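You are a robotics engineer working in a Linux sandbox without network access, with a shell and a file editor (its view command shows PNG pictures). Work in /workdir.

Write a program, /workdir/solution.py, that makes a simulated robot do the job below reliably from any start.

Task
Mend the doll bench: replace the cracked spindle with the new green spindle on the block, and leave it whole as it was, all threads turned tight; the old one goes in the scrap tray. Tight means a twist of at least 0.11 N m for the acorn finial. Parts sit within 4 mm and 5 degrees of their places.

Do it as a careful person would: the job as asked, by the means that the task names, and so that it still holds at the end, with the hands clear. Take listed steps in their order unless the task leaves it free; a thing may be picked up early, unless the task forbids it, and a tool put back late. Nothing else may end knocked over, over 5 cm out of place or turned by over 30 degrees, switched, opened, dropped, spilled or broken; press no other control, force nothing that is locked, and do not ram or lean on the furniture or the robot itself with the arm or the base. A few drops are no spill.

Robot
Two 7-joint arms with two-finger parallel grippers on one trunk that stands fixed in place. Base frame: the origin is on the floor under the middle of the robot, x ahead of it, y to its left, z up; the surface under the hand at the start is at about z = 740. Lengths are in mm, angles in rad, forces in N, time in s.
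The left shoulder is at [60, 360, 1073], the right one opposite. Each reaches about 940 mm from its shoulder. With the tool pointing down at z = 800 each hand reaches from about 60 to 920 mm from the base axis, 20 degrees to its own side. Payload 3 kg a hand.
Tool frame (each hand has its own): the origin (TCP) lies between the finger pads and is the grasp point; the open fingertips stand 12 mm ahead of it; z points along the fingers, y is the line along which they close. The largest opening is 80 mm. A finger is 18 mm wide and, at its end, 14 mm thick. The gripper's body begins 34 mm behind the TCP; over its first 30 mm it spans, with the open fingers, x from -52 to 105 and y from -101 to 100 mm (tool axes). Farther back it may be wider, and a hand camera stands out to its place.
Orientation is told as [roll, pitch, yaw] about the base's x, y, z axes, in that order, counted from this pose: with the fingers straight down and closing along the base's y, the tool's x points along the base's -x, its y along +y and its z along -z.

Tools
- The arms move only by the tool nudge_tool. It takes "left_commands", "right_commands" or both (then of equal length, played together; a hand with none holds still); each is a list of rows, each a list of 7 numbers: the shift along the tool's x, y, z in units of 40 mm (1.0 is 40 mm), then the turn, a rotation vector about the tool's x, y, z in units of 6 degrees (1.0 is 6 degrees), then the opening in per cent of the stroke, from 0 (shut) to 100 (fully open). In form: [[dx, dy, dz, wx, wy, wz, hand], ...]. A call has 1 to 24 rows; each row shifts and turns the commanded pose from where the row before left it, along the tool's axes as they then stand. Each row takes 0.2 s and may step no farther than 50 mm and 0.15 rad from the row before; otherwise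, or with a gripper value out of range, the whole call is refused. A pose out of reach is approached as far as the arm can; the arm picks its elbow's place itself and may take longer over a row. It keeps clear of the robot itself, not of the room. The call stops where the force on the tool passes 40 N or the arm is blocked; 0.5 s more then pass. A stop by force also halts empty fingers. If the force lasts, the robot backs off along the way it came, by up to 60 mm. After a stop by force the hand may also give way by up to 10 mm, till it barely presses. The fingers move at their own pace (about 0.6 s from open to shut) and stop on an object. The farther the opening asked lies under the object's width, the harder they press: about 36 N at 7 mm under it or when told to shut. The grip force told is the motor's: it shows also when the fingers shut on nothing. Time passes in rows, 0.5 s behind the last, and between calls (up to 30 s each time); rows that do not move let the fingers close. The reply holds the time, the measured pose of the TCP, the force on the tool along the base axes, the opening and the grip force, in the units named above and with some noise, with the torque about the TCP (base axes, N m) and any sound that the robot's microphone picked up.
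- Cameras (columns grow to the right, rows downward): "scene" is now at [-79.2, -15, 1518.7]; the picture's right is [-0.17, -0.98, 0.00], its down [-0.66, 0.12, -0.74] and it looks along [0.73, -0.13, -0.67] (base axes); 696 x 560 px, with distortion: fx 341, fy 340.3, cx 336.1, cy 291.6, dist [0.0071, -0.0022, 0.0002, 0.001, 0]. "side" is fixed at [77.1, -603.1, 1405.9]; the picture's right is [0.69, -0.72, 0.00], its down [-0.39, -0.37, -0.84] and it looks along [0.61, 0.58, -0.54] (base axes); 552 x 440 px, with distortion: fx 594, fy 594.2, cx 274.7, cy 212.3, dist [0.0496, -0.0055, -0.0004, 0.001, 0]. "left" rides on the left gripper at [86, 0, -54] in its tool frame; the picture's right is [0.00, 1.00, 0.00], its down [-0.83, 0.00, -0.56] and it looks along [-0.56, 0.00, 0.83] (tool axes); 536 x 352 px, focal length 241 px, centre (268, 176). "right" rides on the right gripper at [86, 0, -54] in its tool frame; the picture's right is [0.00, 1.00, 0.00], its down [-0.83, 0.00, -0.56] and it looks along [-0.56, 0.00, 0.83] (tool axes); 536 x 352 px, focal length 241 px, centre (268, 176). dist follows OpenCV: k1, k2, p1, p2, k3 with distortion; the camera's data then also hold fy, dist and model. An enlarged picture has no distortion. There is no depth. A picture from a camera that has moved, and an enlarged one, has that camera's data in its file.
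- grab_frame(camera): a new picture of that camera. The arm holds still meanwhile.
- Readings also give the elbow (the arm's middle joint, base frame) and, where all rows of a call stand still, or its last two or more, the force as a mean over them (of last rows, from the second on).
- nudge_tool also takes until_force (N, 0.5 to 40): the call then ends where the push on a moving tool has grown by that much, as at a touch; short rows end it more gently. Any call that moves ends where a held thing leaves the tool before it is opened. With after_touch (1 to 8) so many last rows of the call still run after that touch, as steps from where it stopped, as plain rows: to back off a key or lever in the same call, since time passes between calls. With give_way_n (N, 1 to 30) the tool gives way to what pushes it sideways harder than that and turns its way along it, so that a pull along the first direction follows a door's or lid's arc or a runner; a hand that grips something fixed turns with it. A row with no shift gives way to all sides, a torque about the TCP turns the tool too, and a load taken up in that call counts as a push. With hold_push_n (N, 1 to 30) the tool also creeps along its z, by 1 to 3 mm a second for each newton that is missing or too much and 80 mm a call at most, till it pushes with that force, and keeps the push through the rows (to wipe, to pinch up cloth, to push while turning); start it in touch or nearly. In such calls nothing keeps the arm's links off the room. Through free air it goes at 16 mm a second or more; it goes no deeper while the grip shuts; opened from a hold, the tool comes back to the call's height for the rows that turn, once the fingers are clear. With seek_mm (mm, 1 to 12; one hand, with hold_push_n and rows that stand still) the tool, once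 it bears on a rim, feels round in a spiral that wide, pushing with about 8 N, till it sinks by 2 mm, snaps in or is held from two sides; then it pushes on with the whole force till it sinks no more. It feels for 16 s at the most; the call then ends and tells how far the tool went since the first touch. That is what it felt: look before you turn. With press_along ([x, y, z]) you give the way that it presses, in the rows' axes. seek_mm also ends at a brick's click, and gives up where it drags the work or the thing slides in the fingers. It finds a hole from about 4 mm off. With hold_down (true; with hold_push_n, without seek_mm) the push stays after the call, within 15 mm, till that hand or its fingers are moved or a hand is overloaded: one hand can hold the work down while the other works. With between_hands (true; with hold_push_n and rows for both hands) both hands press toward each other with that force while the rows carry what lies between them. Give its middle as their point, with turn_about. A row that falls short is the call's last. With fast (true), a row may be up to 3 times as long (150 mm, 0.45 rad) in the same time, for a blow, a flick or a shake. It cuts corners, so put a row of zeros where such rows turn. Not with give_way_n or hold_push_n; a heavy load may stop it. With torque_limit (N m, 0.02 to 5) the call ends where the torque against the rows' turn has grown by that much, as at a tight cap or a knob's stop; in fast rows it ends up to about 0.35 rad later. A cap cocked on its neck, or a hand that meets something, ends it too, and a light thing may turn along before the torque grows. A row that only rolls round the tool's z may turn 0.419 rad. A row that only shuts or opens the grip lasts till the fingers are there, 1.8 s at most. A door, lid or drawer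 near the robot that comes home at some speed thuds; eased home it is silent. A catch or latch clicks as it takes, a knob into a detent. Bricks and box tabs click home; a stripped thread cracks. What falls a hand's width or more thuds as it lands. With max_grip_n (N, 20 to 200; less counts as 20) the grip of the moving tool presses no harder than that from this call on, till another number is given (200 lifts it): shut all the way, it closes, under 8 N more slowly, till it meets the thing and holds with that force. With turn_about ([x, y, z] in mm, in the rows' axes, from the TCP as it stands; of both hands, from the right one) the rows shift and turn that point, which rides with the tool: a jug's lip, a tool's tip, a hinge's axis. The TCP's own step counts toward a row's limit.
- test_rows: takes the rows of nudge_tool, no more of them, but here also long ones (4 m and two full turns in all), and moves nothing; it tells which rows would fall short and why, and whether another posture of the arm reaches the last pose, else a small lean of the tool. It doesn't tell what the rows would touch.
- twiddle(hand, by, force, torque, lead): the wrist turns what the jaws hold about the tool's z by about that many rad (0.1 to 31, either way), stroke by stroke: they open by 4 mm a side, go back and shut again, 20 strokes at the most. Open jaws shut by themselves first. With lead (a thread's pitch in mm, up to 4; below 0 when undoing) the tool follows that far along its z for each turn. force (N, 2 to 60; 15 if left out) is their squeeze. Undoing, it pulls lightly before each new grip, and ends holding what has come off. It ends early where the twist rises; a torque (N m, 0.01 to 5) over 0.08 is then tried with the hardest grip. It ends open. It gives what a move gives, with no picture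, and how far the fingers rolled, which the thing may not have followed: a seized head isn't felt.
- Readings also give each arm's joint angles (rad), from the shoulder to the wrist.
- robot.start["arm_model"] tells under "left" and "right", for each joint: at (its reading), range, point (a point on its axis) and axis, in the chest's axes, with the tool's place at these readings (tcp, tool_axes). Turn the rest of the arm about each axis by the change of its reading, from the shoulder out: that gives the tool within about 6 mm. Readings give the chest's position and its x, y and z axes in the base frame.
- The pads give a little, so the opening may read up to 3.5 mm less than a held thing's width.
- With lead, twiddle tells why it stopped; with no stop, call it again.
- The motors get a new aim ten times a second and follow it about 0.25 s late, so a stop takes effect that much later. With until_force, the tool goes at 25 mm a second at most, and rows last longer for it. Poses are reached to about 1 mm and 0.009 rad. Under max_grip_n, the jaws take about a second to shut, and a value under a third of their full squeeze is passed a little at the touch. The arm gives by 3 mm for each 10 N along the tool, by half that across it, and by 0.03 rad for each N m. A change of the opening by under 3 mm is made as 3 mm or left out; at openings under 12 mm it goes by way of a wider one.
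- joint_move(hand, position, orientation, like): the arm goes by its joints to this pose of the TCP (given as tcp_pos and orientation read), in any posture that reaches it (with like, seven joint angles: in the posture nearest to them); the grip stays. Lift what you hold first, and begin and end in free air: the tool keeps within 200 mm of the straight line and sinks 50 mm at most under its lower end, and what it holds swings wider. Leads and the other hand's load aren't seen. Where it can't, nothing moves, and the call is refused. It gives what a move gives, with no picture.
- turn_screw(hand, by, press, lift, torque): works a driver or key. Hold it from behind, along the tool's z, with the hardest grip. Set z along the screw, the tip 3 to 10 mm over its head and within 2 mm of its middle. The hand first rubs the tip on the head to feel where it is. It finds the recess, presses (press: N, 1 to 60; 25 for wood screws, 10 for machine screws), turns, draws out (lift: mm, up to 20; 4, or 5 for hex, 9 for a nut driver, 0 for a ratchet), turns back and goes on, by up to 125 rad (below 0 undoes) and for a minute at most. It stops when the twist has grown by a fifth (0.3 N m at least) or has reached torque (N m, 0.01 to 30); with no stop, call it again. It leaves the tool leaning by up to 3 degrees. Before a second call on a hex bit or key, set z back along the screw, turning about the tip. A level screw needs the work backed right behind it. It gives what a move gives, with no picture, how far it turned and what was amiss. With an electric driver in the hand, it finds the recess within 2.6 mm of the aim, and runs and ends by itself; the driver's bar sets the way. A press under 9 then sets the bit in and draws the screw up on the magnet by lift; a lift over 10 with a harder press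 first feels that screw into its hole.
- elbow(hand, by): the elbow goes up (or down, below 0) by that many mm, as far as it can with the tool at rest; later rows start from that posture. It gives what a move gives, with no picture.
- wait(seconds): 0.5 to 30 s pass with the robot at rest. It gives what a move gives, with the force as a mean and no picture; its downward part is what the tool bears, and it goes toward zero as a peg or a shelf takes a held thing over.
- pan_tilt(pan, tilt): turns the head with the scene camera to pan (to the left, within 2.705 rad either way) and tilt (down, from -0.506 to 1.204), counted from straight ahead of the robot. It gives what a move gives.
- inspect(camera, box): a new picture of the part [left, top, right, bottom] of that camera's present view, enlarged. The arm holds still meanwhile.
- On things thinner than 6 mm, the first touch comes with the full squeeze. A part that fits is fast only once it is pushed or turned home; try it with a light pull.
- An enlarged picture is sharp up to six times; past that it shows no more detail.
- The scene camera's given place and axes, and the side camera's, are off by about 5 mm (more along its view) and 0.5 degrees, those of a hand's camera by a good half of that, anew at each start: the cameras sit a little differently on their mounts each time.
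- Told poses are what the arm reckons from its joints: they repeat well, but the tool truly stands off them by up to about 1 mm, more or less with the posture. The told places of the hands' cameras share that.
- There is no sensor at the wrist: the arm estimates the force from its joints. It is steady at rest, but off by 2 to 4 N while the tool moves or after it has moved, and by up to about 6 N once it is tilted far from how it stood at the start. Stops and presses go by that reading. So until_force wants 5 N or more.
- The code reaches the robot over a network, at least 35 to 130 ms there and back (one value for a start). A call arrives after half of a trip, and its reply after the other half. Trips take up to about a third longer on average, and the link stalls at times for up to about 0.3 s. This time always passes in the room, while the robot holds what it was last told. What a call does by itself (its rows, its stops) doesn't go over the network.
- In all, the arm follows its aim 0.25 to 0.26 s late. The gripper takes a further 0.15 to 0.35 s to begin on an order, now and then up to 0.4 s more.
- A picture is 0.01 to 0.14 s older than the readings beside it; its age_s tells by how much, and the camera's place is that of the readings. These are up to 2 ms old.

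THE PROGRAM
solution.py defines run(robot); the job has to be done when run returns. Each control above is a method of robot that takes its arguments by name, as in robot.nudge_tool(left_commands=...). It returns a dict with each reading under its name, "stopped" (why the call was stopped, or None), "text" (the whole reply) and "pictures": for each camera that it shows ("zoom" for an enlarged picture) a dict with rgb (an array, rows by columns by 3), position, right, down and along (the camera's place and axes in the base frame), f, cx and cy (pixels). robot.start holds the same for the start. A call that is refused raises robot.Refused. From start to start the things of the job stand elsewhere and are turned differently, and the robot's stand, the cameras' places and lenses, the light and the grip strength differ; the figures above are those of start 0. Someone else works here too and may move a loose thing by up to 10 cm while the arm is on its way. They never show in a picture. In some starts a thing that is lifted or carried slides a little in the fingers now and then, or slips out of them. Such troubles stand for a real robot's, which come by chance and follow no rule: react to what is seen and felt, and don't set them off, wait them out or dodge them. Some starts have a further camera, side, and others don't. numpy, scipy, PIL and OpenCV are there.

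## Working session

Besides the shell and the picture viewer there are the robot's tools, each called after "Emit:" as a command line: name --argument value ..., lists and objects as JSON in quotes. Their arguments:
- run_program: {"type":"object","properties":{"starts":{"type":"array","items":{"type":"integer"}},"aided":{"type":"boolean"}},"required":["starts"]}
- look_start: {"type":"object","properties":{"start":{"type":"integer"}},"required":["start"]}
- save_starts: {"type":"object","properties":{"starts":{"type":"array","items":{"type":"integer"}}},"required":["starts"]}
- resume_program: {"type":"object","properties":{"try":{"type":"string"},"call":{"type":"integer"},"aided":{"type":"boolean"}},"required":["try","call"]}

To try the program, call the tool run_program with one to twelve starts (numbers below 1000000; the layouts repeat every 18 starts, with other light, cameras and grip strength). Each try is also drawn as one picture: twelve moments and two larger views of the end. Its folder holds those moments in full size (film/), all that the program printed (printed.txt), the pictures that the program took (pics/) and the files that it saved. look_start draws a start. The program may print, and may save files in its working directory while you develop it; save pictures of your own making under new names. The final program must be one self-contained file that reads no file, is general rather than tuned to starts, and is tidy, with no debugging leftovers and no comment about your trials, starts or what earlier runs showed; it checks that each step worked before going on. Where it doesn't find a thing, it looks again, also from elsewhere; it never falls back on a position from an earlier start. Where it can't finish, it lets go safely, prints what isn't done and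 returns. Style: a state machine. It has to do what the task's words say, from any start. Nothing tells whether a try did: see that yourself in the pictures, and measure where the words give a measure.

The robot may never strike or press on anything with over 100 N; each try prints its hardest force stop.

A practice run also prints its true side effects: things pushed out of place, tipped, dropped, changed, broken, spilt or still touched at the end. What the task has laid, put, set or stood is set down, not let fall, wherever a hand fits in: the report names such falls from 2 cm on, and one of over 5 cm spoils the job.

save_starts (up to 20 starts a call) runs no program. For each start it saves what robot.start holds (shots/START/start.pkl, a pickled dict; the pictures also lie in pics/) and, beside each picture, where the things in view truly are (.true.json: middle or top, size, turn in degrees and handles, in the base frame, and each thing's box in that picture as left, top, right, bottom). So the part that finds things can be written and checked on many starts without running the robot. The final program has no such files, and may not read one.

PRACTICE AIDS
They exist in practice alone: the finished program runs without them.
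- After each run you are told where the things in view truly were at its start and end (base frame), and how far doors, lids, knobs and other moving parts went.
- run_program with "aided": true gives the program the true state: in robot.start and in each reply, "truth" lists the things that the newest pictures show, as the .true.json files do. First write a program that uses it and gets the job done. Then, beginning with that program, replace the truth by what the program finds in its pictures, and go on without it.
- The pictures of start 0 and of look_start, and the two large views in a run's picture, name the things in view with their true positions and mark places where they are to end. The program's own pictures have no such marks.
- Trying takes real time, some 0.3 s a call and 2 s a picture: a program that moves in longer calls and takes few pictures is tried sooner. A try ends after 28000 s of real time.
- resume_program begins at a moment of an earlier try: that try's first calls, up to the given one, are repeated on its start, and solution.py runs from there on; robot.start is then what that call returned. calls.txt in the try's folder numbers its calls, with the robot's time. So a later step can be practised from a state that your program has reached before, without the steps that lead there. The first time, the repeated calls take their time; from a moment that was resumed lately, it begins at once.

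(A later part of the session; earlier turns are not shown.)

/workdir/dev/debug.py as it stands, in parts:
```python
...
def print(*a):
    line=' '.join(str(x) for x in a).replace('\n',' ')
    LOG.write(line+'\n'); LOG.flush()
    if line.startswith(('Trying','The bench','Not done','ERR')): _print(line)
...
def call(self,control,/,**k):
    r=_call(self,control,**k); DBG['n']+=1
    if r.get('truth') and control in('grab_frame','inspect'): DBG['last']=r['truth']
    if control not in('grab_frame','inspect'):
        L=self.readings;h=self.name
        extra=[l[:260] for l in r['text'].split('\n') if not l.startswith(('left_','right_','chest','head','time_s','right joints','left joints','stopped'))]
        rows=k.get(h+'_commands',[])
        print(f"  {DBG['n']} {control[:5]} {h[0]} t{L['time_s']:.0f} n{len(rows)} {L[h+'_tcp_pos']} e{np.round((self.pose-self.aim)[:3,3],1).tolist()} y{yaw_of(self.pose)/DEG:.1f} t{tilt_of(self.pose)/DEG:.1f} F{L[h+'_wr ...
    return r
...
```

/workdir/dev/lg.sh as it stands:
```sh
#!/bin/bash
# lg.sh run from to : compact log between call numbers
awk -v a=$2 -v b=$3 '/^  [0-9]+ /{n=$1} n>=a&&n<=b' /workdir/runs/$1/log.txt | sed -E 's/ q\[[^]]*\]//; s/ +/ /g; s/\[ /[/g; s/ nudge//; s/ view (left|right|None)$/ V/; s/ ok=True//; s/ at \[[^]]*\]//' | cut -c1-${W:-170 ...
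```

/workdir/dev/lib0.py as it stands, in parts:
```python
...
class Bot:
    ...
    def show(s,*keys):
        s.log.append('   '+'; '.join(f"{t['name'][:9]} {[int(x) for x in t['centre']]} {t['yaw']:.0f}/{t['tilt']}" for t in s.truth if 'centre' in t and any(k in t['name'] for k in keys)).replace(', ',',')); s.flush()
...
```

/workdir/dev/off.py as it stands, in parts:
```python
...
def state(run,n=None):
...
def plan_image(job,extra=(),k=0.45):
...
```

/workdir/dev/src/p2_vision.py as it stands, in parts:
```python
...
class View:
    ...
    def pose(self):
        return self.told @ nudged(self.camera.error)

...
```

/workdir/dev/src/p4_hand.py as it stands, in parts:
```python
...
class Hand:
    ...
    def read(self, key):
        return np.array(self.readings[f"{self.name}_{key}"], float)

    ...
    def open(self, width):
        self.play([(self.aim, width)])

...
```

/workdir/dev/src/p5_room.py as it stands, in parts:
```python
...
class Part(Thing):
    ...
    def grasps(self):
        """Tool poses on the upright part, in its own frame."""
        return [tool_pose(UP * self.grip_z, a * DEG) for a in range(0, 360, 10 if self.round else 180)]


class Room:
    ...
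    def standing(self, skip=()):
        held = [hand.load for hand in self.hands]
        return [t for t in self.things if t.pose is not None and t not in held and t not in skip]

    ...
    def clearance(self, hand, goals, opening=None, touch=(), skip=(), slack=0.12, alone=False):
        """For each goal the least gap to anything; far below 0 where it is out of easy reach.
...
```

```bash
cd /workdir; W=170 dev/lg.sh 041_start1016 193 207 | grep -v ' V$' | head -24; echo; grep -h 'passed its limit' runs/041_start101[78]/log.txt runs/039_start1013/log.txt | sed -E 's/ q\[[^]]*\]//' | cut -c1-260; echo; W=170 dev/lg.sh 041_start1020 129 132; W=170 dev/lg.sh 041_start1020 261 262
```

```text
 193 r t399 n2 [660.3,-219.1,902.2] e[0.2,-0.4,1.1] y-150.0 t0.9 F[-1.9,0.3,-0.5] Tz0.03 w9.9 g21.1 
 194 r t400 n2 [660.6,-218.8,901.4] e[0.5,-0.1,3.7] y-150.0 t0.8 F[-2.2,-1.4,4.0] Tz0.06 w9.9 g20.8 
 195 r t402 n4 [660.2,-218.8,911.7] e[0.1,-0.1,-0.2] y-150.0 t0.9 F[-1.1,0.8,-3.4] Tz-0.05 w9.9 g21.4 
 196 r t402 n2 [660.2,-218.9,911.7] e[0.1,-0.2,-0.2] y-150.0 t0.9 F[-1.1,0.7,-3.3] Tz-0.06 w9.9 g21.0 
 grip new spindle right s0.40 n107 shift [-0. 0.24 -0.27] pitch -0.7 foot [-1.03 0.24 -0.27] used=False ERR [0.6 0.31 -0.77] tilt 1
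 track bench ok=False s0.08 n237 moved [0. 0. 0.] -0.00 ERR [-1.17 4.46] -2.06
 search bench ok=False s0.12 
Trying to fit the new spindle, the rail, the crest board and the finials: the bench isn't where it was.
== recover after call 197 t=402.4 cpu=13
 198 r t405 n7 [660.0,-219.6,962.0] e[-0.2,-0.7,0.3] y-150.0 t0.8 F[-1.3,-0.2,-1.6] Tz-0.04 w9.9 g21.0 
 199 l t405 n1 [677.4,-2.8,990.4] e[0.0,0.0,0.1] y-89.8 t-41.9 F[-1.9,-1.1,-0.9] Tz0.14 w80.2 g0.0 
 200 l t407 n7 [677.0,-2.8,1041.1] e[-0.4,0.0,0.8] y-89.8 t-41.9 F[-0.3,-1.5,-2.2] Tz0.03 w80.2 g0.0 
 201 l t412 n18 [519.9,251.4,1198.9] e[-0.1,1.4,-1.1] y-0.1 t-0.1 F[-0.7,-0.8,-0.9] Tz0.19 w80.2 g0.1 
 202 l t412 n2 [519.8,249.7,1200.0] e[-0.2,-0.3,0.0] y0.1 t-0.1 F[-1.0,-1.2,-1.2] Tz0.19 w80.2 g0.0 
 203 r t418 n24 [572.3,-237.7,1200.5] e[0.4,0.8,0.5] y77.8 t0.5 F[-1.7,-0.1,-0.9] Tz0.2 w9.9 g20.7 
 204 r t421 n13 [520.2,-249.0,1200.9] e[0.2,1.0,0.9] y0.2 t0.1 F[-0.8,-0.2,-1.1] Tz0.01 w9.9 g20.5 
 205 r t422 n2 [520.2,-249.9,1200.8] e[0.2,0.1,0.8] y-0.3 t0.1 F[-1.1,-0.3,-0.8] Tz0.05 w9.9 g20.9 
 ODD bench held=False believed [678. -185. 841.] truth doll bench s [676,-202,841] -175/0

  201 nudge r t412 n3 [531.8,-148.8,877.4] e[1.3,-0.3,-0.5] y-19.8 t-0.7 F[-1.0,-1.2,3.0] Tz-0.18 w10.8 g33.9 stopped in row 3 (right hand): the force on the tool passed its limit at 40 N (the readings are from after the stop); the commanded pose is now the me
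  199 nudge r t391 n3 [554.8,-183.7,877.5] e[-0.4,-0.2,-2.1] y-220.3 t0.0 F[0.4,-0.3,1.3] Tz0.08 w10.8 g27.3 stopped in row 3 (right hand): the force on the tool passed its limit at 44 N (the readings are from after the stop); the commanded pose is now the mea
  233 nudge r t476 n3 [584.2,-268.5,877.4] e[-0.3,-0.3,-0.8] y30.4 t-0.5 F[0.0,-0.5,-0.2] Tz0.22 w10.7 g23.6 stopped in row 2 (right hand): the force on the tool passed its limit at 40 N (the readings are from after the stop); the commanded pose is now the mea

 129 V
 track crest board s0.84 n312 moved [1.02 -0.98 0. ] -0.04 ERR [-0.02 -0.02 0. ] yellow crest [679,-599,760] -180/0
== take_apart after call 129 t=297.4 cpu=11
 130 r t301 n16 [635.5,-295.8,977.7] e[-0.5,0.2,0.7] y0.1 t-0.1 F[0.1,0.5,1.1] Tz0.0 w38.2 g0.1 
 131 V
 track bench ok=False s0.40 n193 moved [0. 0. 0.] -0.00 ERR [-1.97 -0.13] -0.09
 search bench s0.58 [634.72 -295.92 740. ]
 track bench ok=False s0.46 n192 moved [0. 0. 0.] 0.00 ERR [-0.72 -0.17] -0.12
Trying to take off the finials, the crest board and the rail: the bench isn't where it was.
== recover after call 131 t=301.3 cpu=11
 132 r t303 n1 [635.8,-295.5,978.2] e[0.3,0.3,0.5] y0.1 t-0.1 F[-0.2,1.1,1.3] Tz-0.03 w46.2 g0.1 
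 261 r t498 n6 [635.3,-292.4,974.6] e[0.3,-0.4,0.2] y-1.9 t-0.3 F[-0.2,0.7,0.3] Tz-0.01 w35.0 g0.1 
== check_fit after call 261 t=498.0 cpu=14
 262 V
 track bench ok=False s0.43 n202 moved [0. -0. 0.] -0.00 ERR [0.89 -0.23] -0.16
 search bench s0.48 [634.7 -291.62 740. ]
 track bench ok=False s0.44 n204 moved [0. 0. 0.] -0.00 ERR [-0.35 -0.14] -0.27
Trying to check the part last fitted: the bench isn't where it was.
== recover after call 262 t=498.0 cpu=15
```

```bash
cd /workdir; cat dev/show.py | head -30; python3 dev/show.py 041_start1020 131 262; cp pics/show.png pics/s1.png; python3 dev/show.py 041_start1016 197; python3 -c "
import cv2,numpy as np
a=cv2.imread('/workdir/pics/s1.png');b=cv2.imread('/workdir/pics/show.png');print(a.shape,b.shape)"
```

```text
"""show.py run n n n : overlays of the things as believed"""
exec(open('/workdir/dev/off.py').read())
run=sys.argv[1]; job=state(run); ims=[]
for n in sys.argv[2:]:
    v,rgb,r=rec_view(run,int(n),job); sol=job.scene.solids()
    for h in job.hands:
        if h.load: sol+=placed(h.load.shape,h.pose@h.grip)
    im=overlay(v,rgb,sol,s=min(700/rgb.shape[1],460/rgb.shape[0])); cv2.putText(im,n,(5,20),0,0.7,(255,255,255),2); ims.append(im)
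cv2.imwrite('/workdir/pics/show.png',grid(ims,2))
(460, 1400, 3) (460, 1400, 3)
```

```bash
cd /workdir; python3 -c "
import cv2,numpy as np
a=cv2.imread('/workdir/pics/s1.png');b=cv2.imread('/workdir/pics/show.png');cv2.imwrite('/workdir/pics/a.png',np.hstack([a[:,:700],b[:,:700]]))"; W=170 dev/lg.sh 041_start1016 184 194 | grep -v ' V$'; echo;  W=170 dev/lg.sh 041_start1016 209 226 | grep -v ' V$'
```

```text
 184 l t390 n2 [677.3,-2.8,990.4] e[0.0,0.1,0.4] y-89.8 t-41.9 F[-0.7,-1.1,-1.1] Tz-0.07 w80.2 g0.1 
 185 r t392 n8 [660.9,-258.2,1057.4] e[-0.0,-0.6,0.3] y-149.9 t0.1 F[-0.2,-1.0,-2.7] Tz0.03 w9.9 g20.9 
 grip new spindle right s0.99 n126 shift [0. 0.08 -0.03] pitch -0.2 foot [-0.38 0.08 -0.03] used=False ERR [-0.75 0.26 0.7 ] tilt 0
 track bench s0.94 n131 moved [-0.91 -0.32 0. ] 0.01 ERR [-0.26 -0.07] -0.23
 187 r t394 n4 [661.6,-217.8,1057.5] e[-0.2,-0.5,0.4] y-149.9 t0.1 F[-2.2,0.0,-1.7] Tz0.09 w9.9 g20.9 
 188 r t396 n9 [661.9,-217.5,913.4] e[0.1,-0.2,0.3] y-149.9 t0.1 F[-0.2,-0.4,-1.6] Tz0.18 w9.9 g20.8 
 grip new spindle right s0.93 n107 shift [0. 0.36 -0.35] pitch 0.0 foot [0.05 0.36 -0.35] used=False ERR [-0.9 0.52 0.7 ] tilt 0
 track bench s0.83 n260 moved [-0.17 0.33 0. ] -0.10 ERR [-0.42 0.25] -0.33
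 grip new spindle left s0.93 n181 shift [2.25 -0. -1.14] pitch -0.7 foot [1.18 -0. -1.16] used=True ERR [0.07 0.02 -0.45] tilt 0
 191 r t397 n3 [660.5,-219.3,908.3] e[0.4,-0.6,0.4] y-150.0 t0.8 F[-0.9,-0.7,-1.9] Tz0.1 w9.9 g20.4 
 192 r t398 n2 [660.3,-219.4,905.2] e[0.2,-0.7,0.7] y-150.0 t0.8 F[-1.6,-1.1,-1.7] Tz0.12 w9.9 g20.9 
 193 r t399 n2 [660.3,-219.1,902.2] e[0.2,-0.4,1.1] y-150.0 t0.9 F[-1.9,0.3,-0.5] Tz0.03 w9.9 g21.1 
 194 r t400 n2 [660.6,-218.8,901.4] e[0.5,-0.1,3.7] y-150.0 t0.8 F[-2.2,-1.4,4.0] Tz0.06 w9.9 g20.8 

 209 l t427 n17 [662.0,-19.8,989.8] e[0.7,0.7,-0.2] y-85.4 t-41.8 F[-0.5,-2.4,-0.5] Tz-0.04 w80.2 g0.0 
 210 r t428 n6 [667.0,-278.6,1055.9] e[-0.0,-1.8,-0.0] y-25.4 t0.4 F[-2.1,-1.2,-1.0] Tz0.03 w9.9 g21.1 
 211 r t429 n2 [666.9,-276.1,1056.5] e[-0.1,0.7,0.6] y-25.4 t0.9 F[-1.0,0.7,-1.2] Tz0.12 w9.9 g21.1 
 grip new spindle right s0.98 n127 shift [0. 0.26 0.02] pitch -0.8 foot [-1.22 0.26 0.02] used=False ERR [0.87 0.16 -1.56] tilt 1
 track bench s0.82 n174 moved [0.16 -1.08 0. ] 0.09 ERR [0. -0.75] -0.18
 213 r t431 n4 [663.3,-235.8,1056.4] e[-0.1,0.0,0.5] y-25.4 t0.9 F[-1.4,-0.8,-0.6] Tz-0.02 w9.9 g20.9 
 214 r t433 n9 [662.7,-235.4,911.8] e[-0.7,0.4,-0.1] y-25.4 t0.9 F[-0.7,-0.9,-2.2] Tz-0.03 w9.9 g21.1 
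 grip new spindle right s0.98 n98 shift [0. -0.08 -0.07] pitch -0.2 foot [-0.3 -0.08 -0.07] used=False ERR [0.91 -0.2 -0.86] tilt 1
 track bench s0.88 n263 moved [0.04 0.33 0. ] 0.13 ERR [0.04 -0.41] -0.05
 grip new spindle left s0.92 n166 shift [-1.04 0. 0.42] pitch 0.2 foot [-0.7 0. 0.42] used=True ERR [0. -0.2 -0.45] tilt 1
 217 r t434 n2 [661.6,-235.4,908.8] e[-0.9,0.4,0.4] y-25.4 t0.9 F[-1.3,-0.7,-1.3] Tz-0.05 w9.9 g20.9 
 218 r t435 n2 [661.7,-235.7,905.0] e[-0.8,0.1,0.0] y-25.4 t0.9 F[-2.2,-0.7,-0.7] Tz0.07 w9.9 g21.2 
 219 r t436 n2 [661.9,-235.8,902.5] e[-0.6,-0.0,0.9] y-25.4 t0.8 F[-1.0,-0.5,-0.2] Tz0.1 w9.9 g20.6 
 220 r t437 n2 [661.4,-235.4,900.7] e[-1.1,0.4,2.5] y-25.4 t0.7 F[-1.8,-0.1,5.3] Tz0.18 w9.9 g20.8 
 221 r t438 n3 [662.8,-235.1,890.3] e[0.3,0.7,-7.9] y-25.3 t0.4 F[-1.1,-1.1,13.4] Tz0.11 w10.3 g21.3 
 222 r t440 n3 [662.7,-235.1,877.3] e[-0.1,0.0,-13.0] y-25.3 t0.4 F[-2.1,-1.0,13.8] Tz0.11 w11.0 g20.3 
 223 r t441 n3 [662.7,-235.0,877.3] e[0.0,0.1,0.0] y-25.3 t0.4 F[-5.1,-2.6,29.8] Tz0.11 w11.0 g21.2 
 224 r t442 n1 [663.7,-235.3,877.1] e[1.0,-0.3,-0.2] y-25.4 t0.4 F[-0.2,0.0,0.1] Tz0.03 w23.9 g0.0 
 225 r t444 n6 [661.7,-235.3,925.4] e[-1.0,-0.3,-13.9] y-25.3 t0.8 F[-1.5,0.9,-1.7] Tz-0.05 w23.9 g0.1 
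 226 r t445 n3 [662.2,-235.5,939.9] e[-0.5,-0.5,0.6] y-25.3 t0.3 F[-1.6,0.0,-1.3] Tz-0.13 w23.9 g0.0 
== check_fit after call 226 t=445.4 cpu=14
```

View /workdir/pics/a.png

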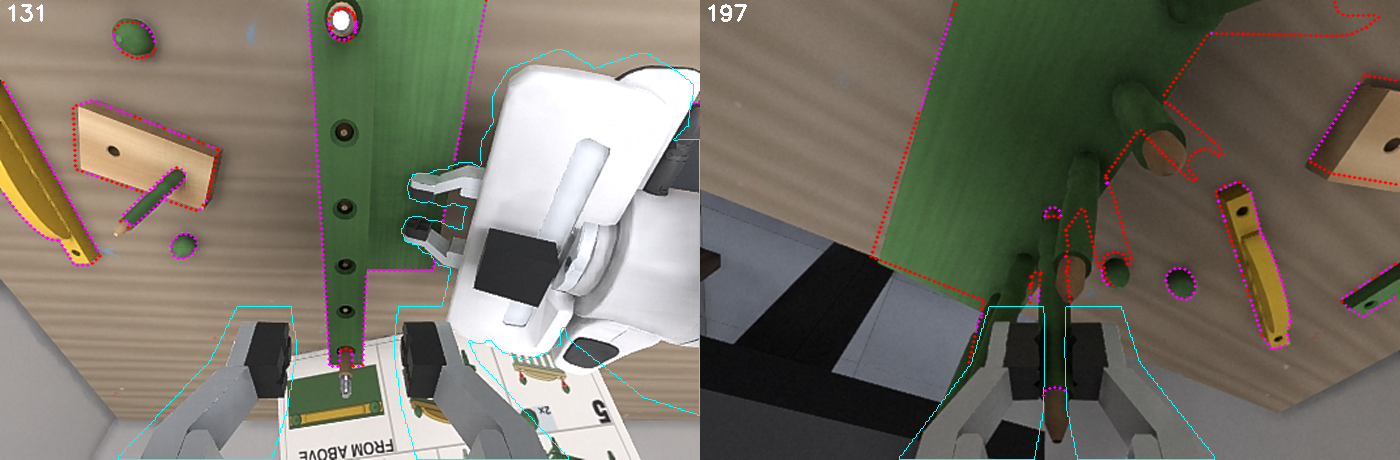

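```bash
cd /workdir; cat > /tmp/a.py <<'EOF'
exec(open('/workdir/dev/off.py').read())
run='041_start1017'; job=state(run,309); sc=job.scene; h=job.worker
f=[f for f in sc.finials if f.base is None][0]
goals=[f.pose@g for g in f.grasps()][::3]
print(sc.clearance(h,goals,40,skip=[f]).round(), sc.clearance(h,goals,40,skip=[f],alone=True).round())
for t in sc.standing(): print(t.name,t.pose[:3,3].round())
cv2.imwrite('/workdir/pics/a.png',plan_image(job,k=0.5))
EOF
python3 /tmp/a.py; W=150 dev/lg.sh 041_start1017 279 293 | grep -v ' V$'; python3 dev/show.py 041_start1017 282 291
```

```text
[ -19.  -19.  -19.  -19.  -19.  -19.  -19. -190. -213.  -19.  -19.  -19.] [ -19.  -19.  -19.  -19.  -19.  -19.  -19. -190. -213.  -19.  -19.  -19.]
bench [ 547. -145.  740.]
spindle [ 597. -137.  803.]
spindle [ 564. -143.  803.]
cracked spindle [618. 199. 750.]
spindle [ 497. -154.  803.]
rail [ 547. -145.  901.]
crest board [ 547. -145.  913.]
finial [ 572. -271.  740.]
finial [ 460. -160.  937.]
tray [626. 148. 740.]
block [ 588. -420.  740.]
new spindle [ 530. -148.  803.]
 track bench s0.93 n246 moved [-0.08 -0.51 0. ] -0.03 ERR [-0.46 0.58] -0.37
 misfit finial 0.4 [-0.07 0.06 -0.22] -0.5
== build after call 280 t=504.6 cpu=13
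 281 r t508 n13 [480.1,-279.0,817.3] e[0.3,0.1,-0.7] y49.8 t-0.1 F[-0.8,-0.1,1.8] Tz-0.04 w39.7 g0.0 ['stops so far: 1,the hardest at 40 N']
 ODD finial held=False believed [480. -279. 755.] truth acorn finial [552,-272,756] 98/0
 track finial ok=False s0.00 n91 moved [0. 0. 0.] -0.00 ERR [-72.22 -7.13 -0.7 ] acorn finial [552,-272,756] 98/0
 search finial ok=False s0.07 
Trying to fit the new spindle, the rail, the crest board and the finials: the finial isn't where it was.
== recover after call 282 t=508.1 cpu=13
 283 r t509 n1 [480.1,-279.0,817.4] e[0.0,0.0,0.1] y49.8 t-0.1 F[-0.7,-0.1,1.8] Tz-0.04 w47.8 g0.0 ['stops so far: 1,the hardest at 40 N']
 284 r t511 n7 [479.7,-278.4,867.2] e[-0.4,0.6,-0.1] y49.8 t-0.1 F[-1.2,0.0,0.9] Tz-0.19 w47.8 g0.0 ['stops so far: 1,the hardest at 40 N']
 285 l t512 n1 [506.3,66.0,990.6] e[0.1,0.0,0.0] y-80.0 t-41.7 F[0.0,-2.4,-0.3] Tz0.0 w79.9 g0.1 ['stops so far: 1,the hardest at 40 N']
 286 l t514 n6 [505.8,66.2,1040.7] e[-0.4,0.2,0.1] y-80.0 t-41.6 F[-0.8,-1.7,-1.1] Tz-0.06 w79.9 g0.1 ['stops so far: 1,the hardest at 40 N']
 287 l t518 n17 [519.8,250.5,1200.6] e[-0.2,0.5,0.6] y0.1 t-0.1 F[-0.2,-1.3,-1.2] Tz-0.05 w79.9 g0.0 ['stops so far: 1,the hardest at 40 N']
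 288 r t520 n10 [518.9,-248.1,1200.3] e[-1.1,1.9,0.3] y0.0 t-0.1 F[-0.7,-0.3,1.0] Tz-0.13 w79.9 g0.1 ['stops so far: 1,the hardest at 40 N']
 289 r t522 n2 [519.5,-250.4,1200.0] e[-0.5,-0.4,0.0] y0.0 t-0.1 F[-1.8,0.8,1.2] Tz-0.02 w79.9 g0.0 ['stops so far: 1,the hardest at 40 N']
 ODD finial held=False believed [480. -279. 755.] truth acorn finial [574,-270,756] 97/0
 track bench s0.88 n561 moved [1.22 -0.02 0. ] 0.04 ERR [0.76 0.55] -0.33
 track finial ok=False s0.00 n47 moved [0. 0. 0.] -0.00 ERR [-94.22 -9.13 -0.7 ] acorn finial [574,-270,756] 97/0
 track tray s0.68 n454 moved [5.89 -2.37 0. ] -0.28 ERR [1.46 6.16 6. ] cracked spin [625,142,750] 7/92
 track block s0.84 n184 moved [-2.23 -5.26 0. ] -0.27 ERR [8.6 -177.94 -4. ] acorn finial [574,-270,756] 97/0
 293 l t526 n17 [511.4,66.9,990.4] e[-0.1,0.2,0.4] y-80.6 t-41.8 F[-1.5,0.8,-1.0] Tz0.01 w79.9 g0.0 ['stops so far: 1,the hardest at 40 N']
```

View /workdir/pics/show.png

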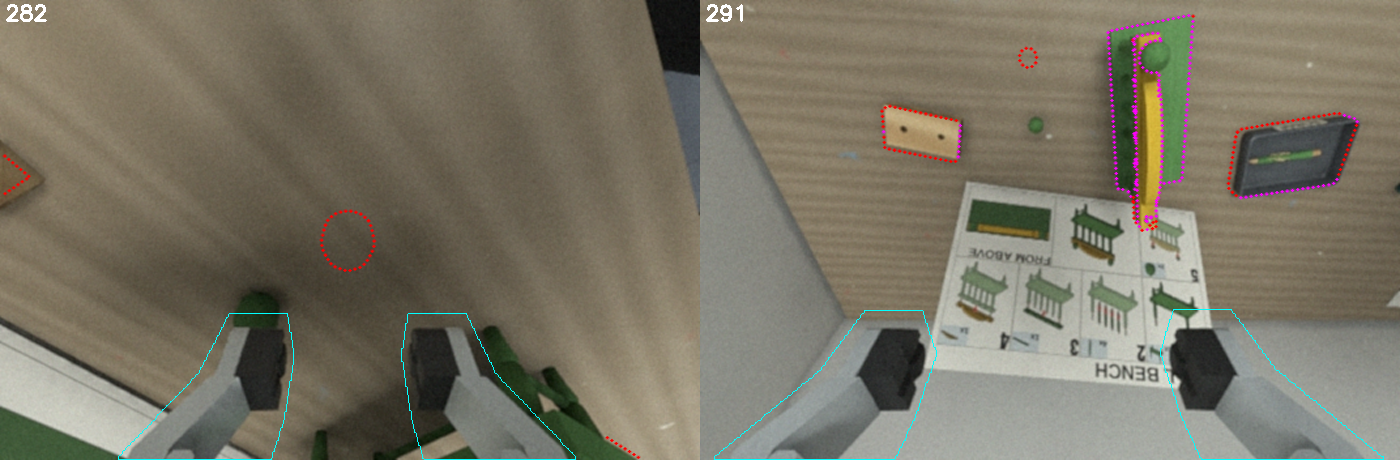

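```bash
cd /workdir; sed -i "s/'stopped'))\]/'stopped','stops so far'))]/" dev/debug.py; W=125 dev/lg.sh 041_start1018 350 392 | grep -v ' V$' | sed "s/\['stops.*//" | awk '!/ n14 /'
```

```text
 350 r t631 n5 [660.7,-202.4,1009.8] e[0.0,0.4,-0.1] y20.1 t0.0 F[2.5,0.1,-1.2] Tz0.02 w33.3 g0.1 
 351 r t633 n6 [486.7,-171.6,1015.9] e[-0.1,0.8,-0.1] y-10.4 t0.1 F[2.0,1.2,-0.3] Tz0.12 w33.3 g0.1 
 track bench s0.95 n240 moved [-0.51 0.39 0. ] -0.01 ERR [-0.56 0. ] -0.08
 353 r t634 n2 [487.2,-171.4,1016.5] e[-0.0,1.5,0.5] y-10.2 t0.2 F[2.0,2.1,-0.9] Tz0.09 w33.3 g0.2 
 354 r t635 n2 [487.7,-172.4,1015.5] e[0.5,0.5,-0.5] y-9.7 t0.1 F[-0.1,3.2,-2.1] Tz0.04 w33.3 g0.1 
 355 r t637 n8 [487.4,-173.0,955.1] e[0.2,-0.1,-0.9] y-9.7 t0.2 F[0.8,2.0,-0.9] Tz0.11 w30.3 g0.2 
 356 r t640 n11 [487.9,-172.7,955.5] e[0.7,0.2,-0.5] y-145.1 t0.2 F[0.6,2.3,-3.4] Tz0.03 w30.3 g0.0 
 357 r t644 n15 [486.9,-173.3,954.5] e[-0.3,-0.4,-1.5] y-84.9 t0.2 F[-3.3,2.1,-2.1] Tz0.12 w23.1 g15.8 
 359 r t652 n15 [489.7,-172.3,954.8] e[2.5,0.6,-1.2] y-84.8 t0.1 F[10.3,3.1,-0.9] Tz-0.03 w22.5 g14.7 
 361 r t660 n15 [489.3,-173.7,954.1] e[2.1,-0.8,-1.9] y-85.2 t0.2 F[7.6,-1.5,-2.2] Tz0.03 w22.5 g15.2 
 363 r t669 n15 [488.3,-174.3,955.3] e[1.1,-1.4,-0.7] y-84.9 t-0.0 F[3.0,-2.0,0.3] Tz-0.02 w23.1 g16.1 
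 365 r t676 n15 [487.9,-174.3,955.3] e[0.7,-1.4,-0.7] y-85.0 t0.2 F[1.4,-1.9,0.0] Tz0.07 w22.5 g15.9 
 367 r t684 n15 [488.0,-174.1,954.4] e[0.8,-1.2,-1.6] y-84.8 t-0.1 F[3.1,-2.1,-0.8] Tz0.16 w22.5 g16.2 
 369 r t692 n15 [488.1,-174.1,954.7] e[0.9,-1.2,-1.3] y-84.9 t-0.1 F[3.0,-1.9,-1.5] Tz0.11 w22.8 g16.0 
 371 r t700 n15 [487.7,-173.2,955.6] e[0.5,-0.3,-0.4] y-84.7 t-0.1 F[4.1,1.2,-1.6] Tz0.1 w22.5 g15.9 
 373 r t708 n15 [486.6,-173.5,954.9] e[-0.6,-0.6,-1.1] y-85.0 t-0.1 F[-3.3,0.4,-0.4] Tz0.11 w22.2 g15.8 
 375 r t714 n4 [487.2,-173.2,1010.4] e[-0.0,-0.3,-0.6] y-145.6 t0.3 F[0.6,1.7,-1.1] Tz0.06 w30.3 g0.1 
 376 r t720 n24 [487.4,-173.3,1009.9] e[0.2,-0.4,-0.2] y22.2 t-0.3 F[0.6,1.1,-2.0] Tz0.0 w33.3 g0.0 
 377 r t721 n5 [487.2,-172.8,1010.6] e[-0.0,0.1,0.6] y-9.6 t-0.1 F[1.9,0.8,-1.3] Tz0.02 w33.3 g0.0 
 ODD finial held=False believed [661. -203. 946.] truth acorn finial [659,-212,946] -141/0
 track bench s0.91 n253 moved [-0.31 6.04 0. ] -2.85 ERR [-0.77 0.08] -0.57
 379 r t722 n2 [487.9,-175.1,1010.6] e[0.5,-0.5,0.6] y-12.6 t-0.2 F[0.9,1.3,-2.1] Tz0.04 w33.3 g0.2 
 track bench s0.94 n251 moved [0.49 -0.15 0. ] 0.12 ERR [-0.28 -0.08] -0.45
 381 r t723 n2 [486.9,-174.8,1010.1] e[0.0,-0.3,0.1] y-12.6 t-0.2 F[0.4,2.3,-0.3] Tz0.05 w33.3 g0.0 
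 382 r t726 n11 [486.9,-174.9,947.8] e[0.0,-0.4,-0.2] y20.4 t-0.1 F[0.5,2.5,0.1] Tz0.13 w33.3 g0.1 
 383 r t727 n2 [486.9,-174.9,948.0] e[0.0,-0.4,0.0] y20.4 t-0.2 F[0.6,2.6,0.0] Tz0.14 w33.3 g0.0 
 384 r t728 n2 [487.6,-174.7,948.5] e[0.7,-0.2,0.5] y20.4 t-0.2 F[0.0,1.2,-0.1] Tz0.06 w22.8 g26.5 
 385 r t731 n11 [486.7,-174.8,948.4] e[-0.2,-0.3,0.4] y-45.3 t-0.2 F[-0.8,-1.1,-2.1] Tz0.16 w22.5 g26.6 
 386 r t732 n1 [487.2,-174.6,948.9] e[0.3,-0.1,0.9] y-45.3 t-0.2 F[1.6,1.5,-1.4] Tz0.02 w33.3 g0.2 
 387 r t735 n11 [487.1,-174.6,948.7] e[0.2,-0.1,0.7] y20.8 t-0.1 F[1.9,1.8,0.2] Tz0.02 w33.3 g0.1 
 388 r t736 n2 [487.6,-174.7,948.2] e[0.7,-0.2,0.2] y20.8 t-0.2 F[3.5,0.4,0.2] Tz0.14 w23.1 g26.7 
 389 r t738 n11 [487.8,-175.1,948.3] e[0.9,-0.6,0.3] y-1.6 t-0.0 F[0.4,0.9,-0.9] Tz0.11 w22.2 g26.9 stopped in row 5 (right h
 390 r t739 n1 [487.2,-174.9,948.7] e[-0.6,0.2,0.4] y-1.6 t-0.1 F[-0.3,1.4,0.1] Tz0.05 w33.3 g0.1 
 391 r t740 n5 [488.1,-174.8,1010.4] e[0.3,0.3,0.1] y-1.7 t-0.1 F[-0.3,1.4,-2.8] Tz0.09 w33.3 g0.2 
== inspect after call 391 t=740.3 cpu=14
 track bench s0.92 n206 moved [-0.21 0.17 0. ] -0.08 ERR [-0.49 0.09] -0.53
```

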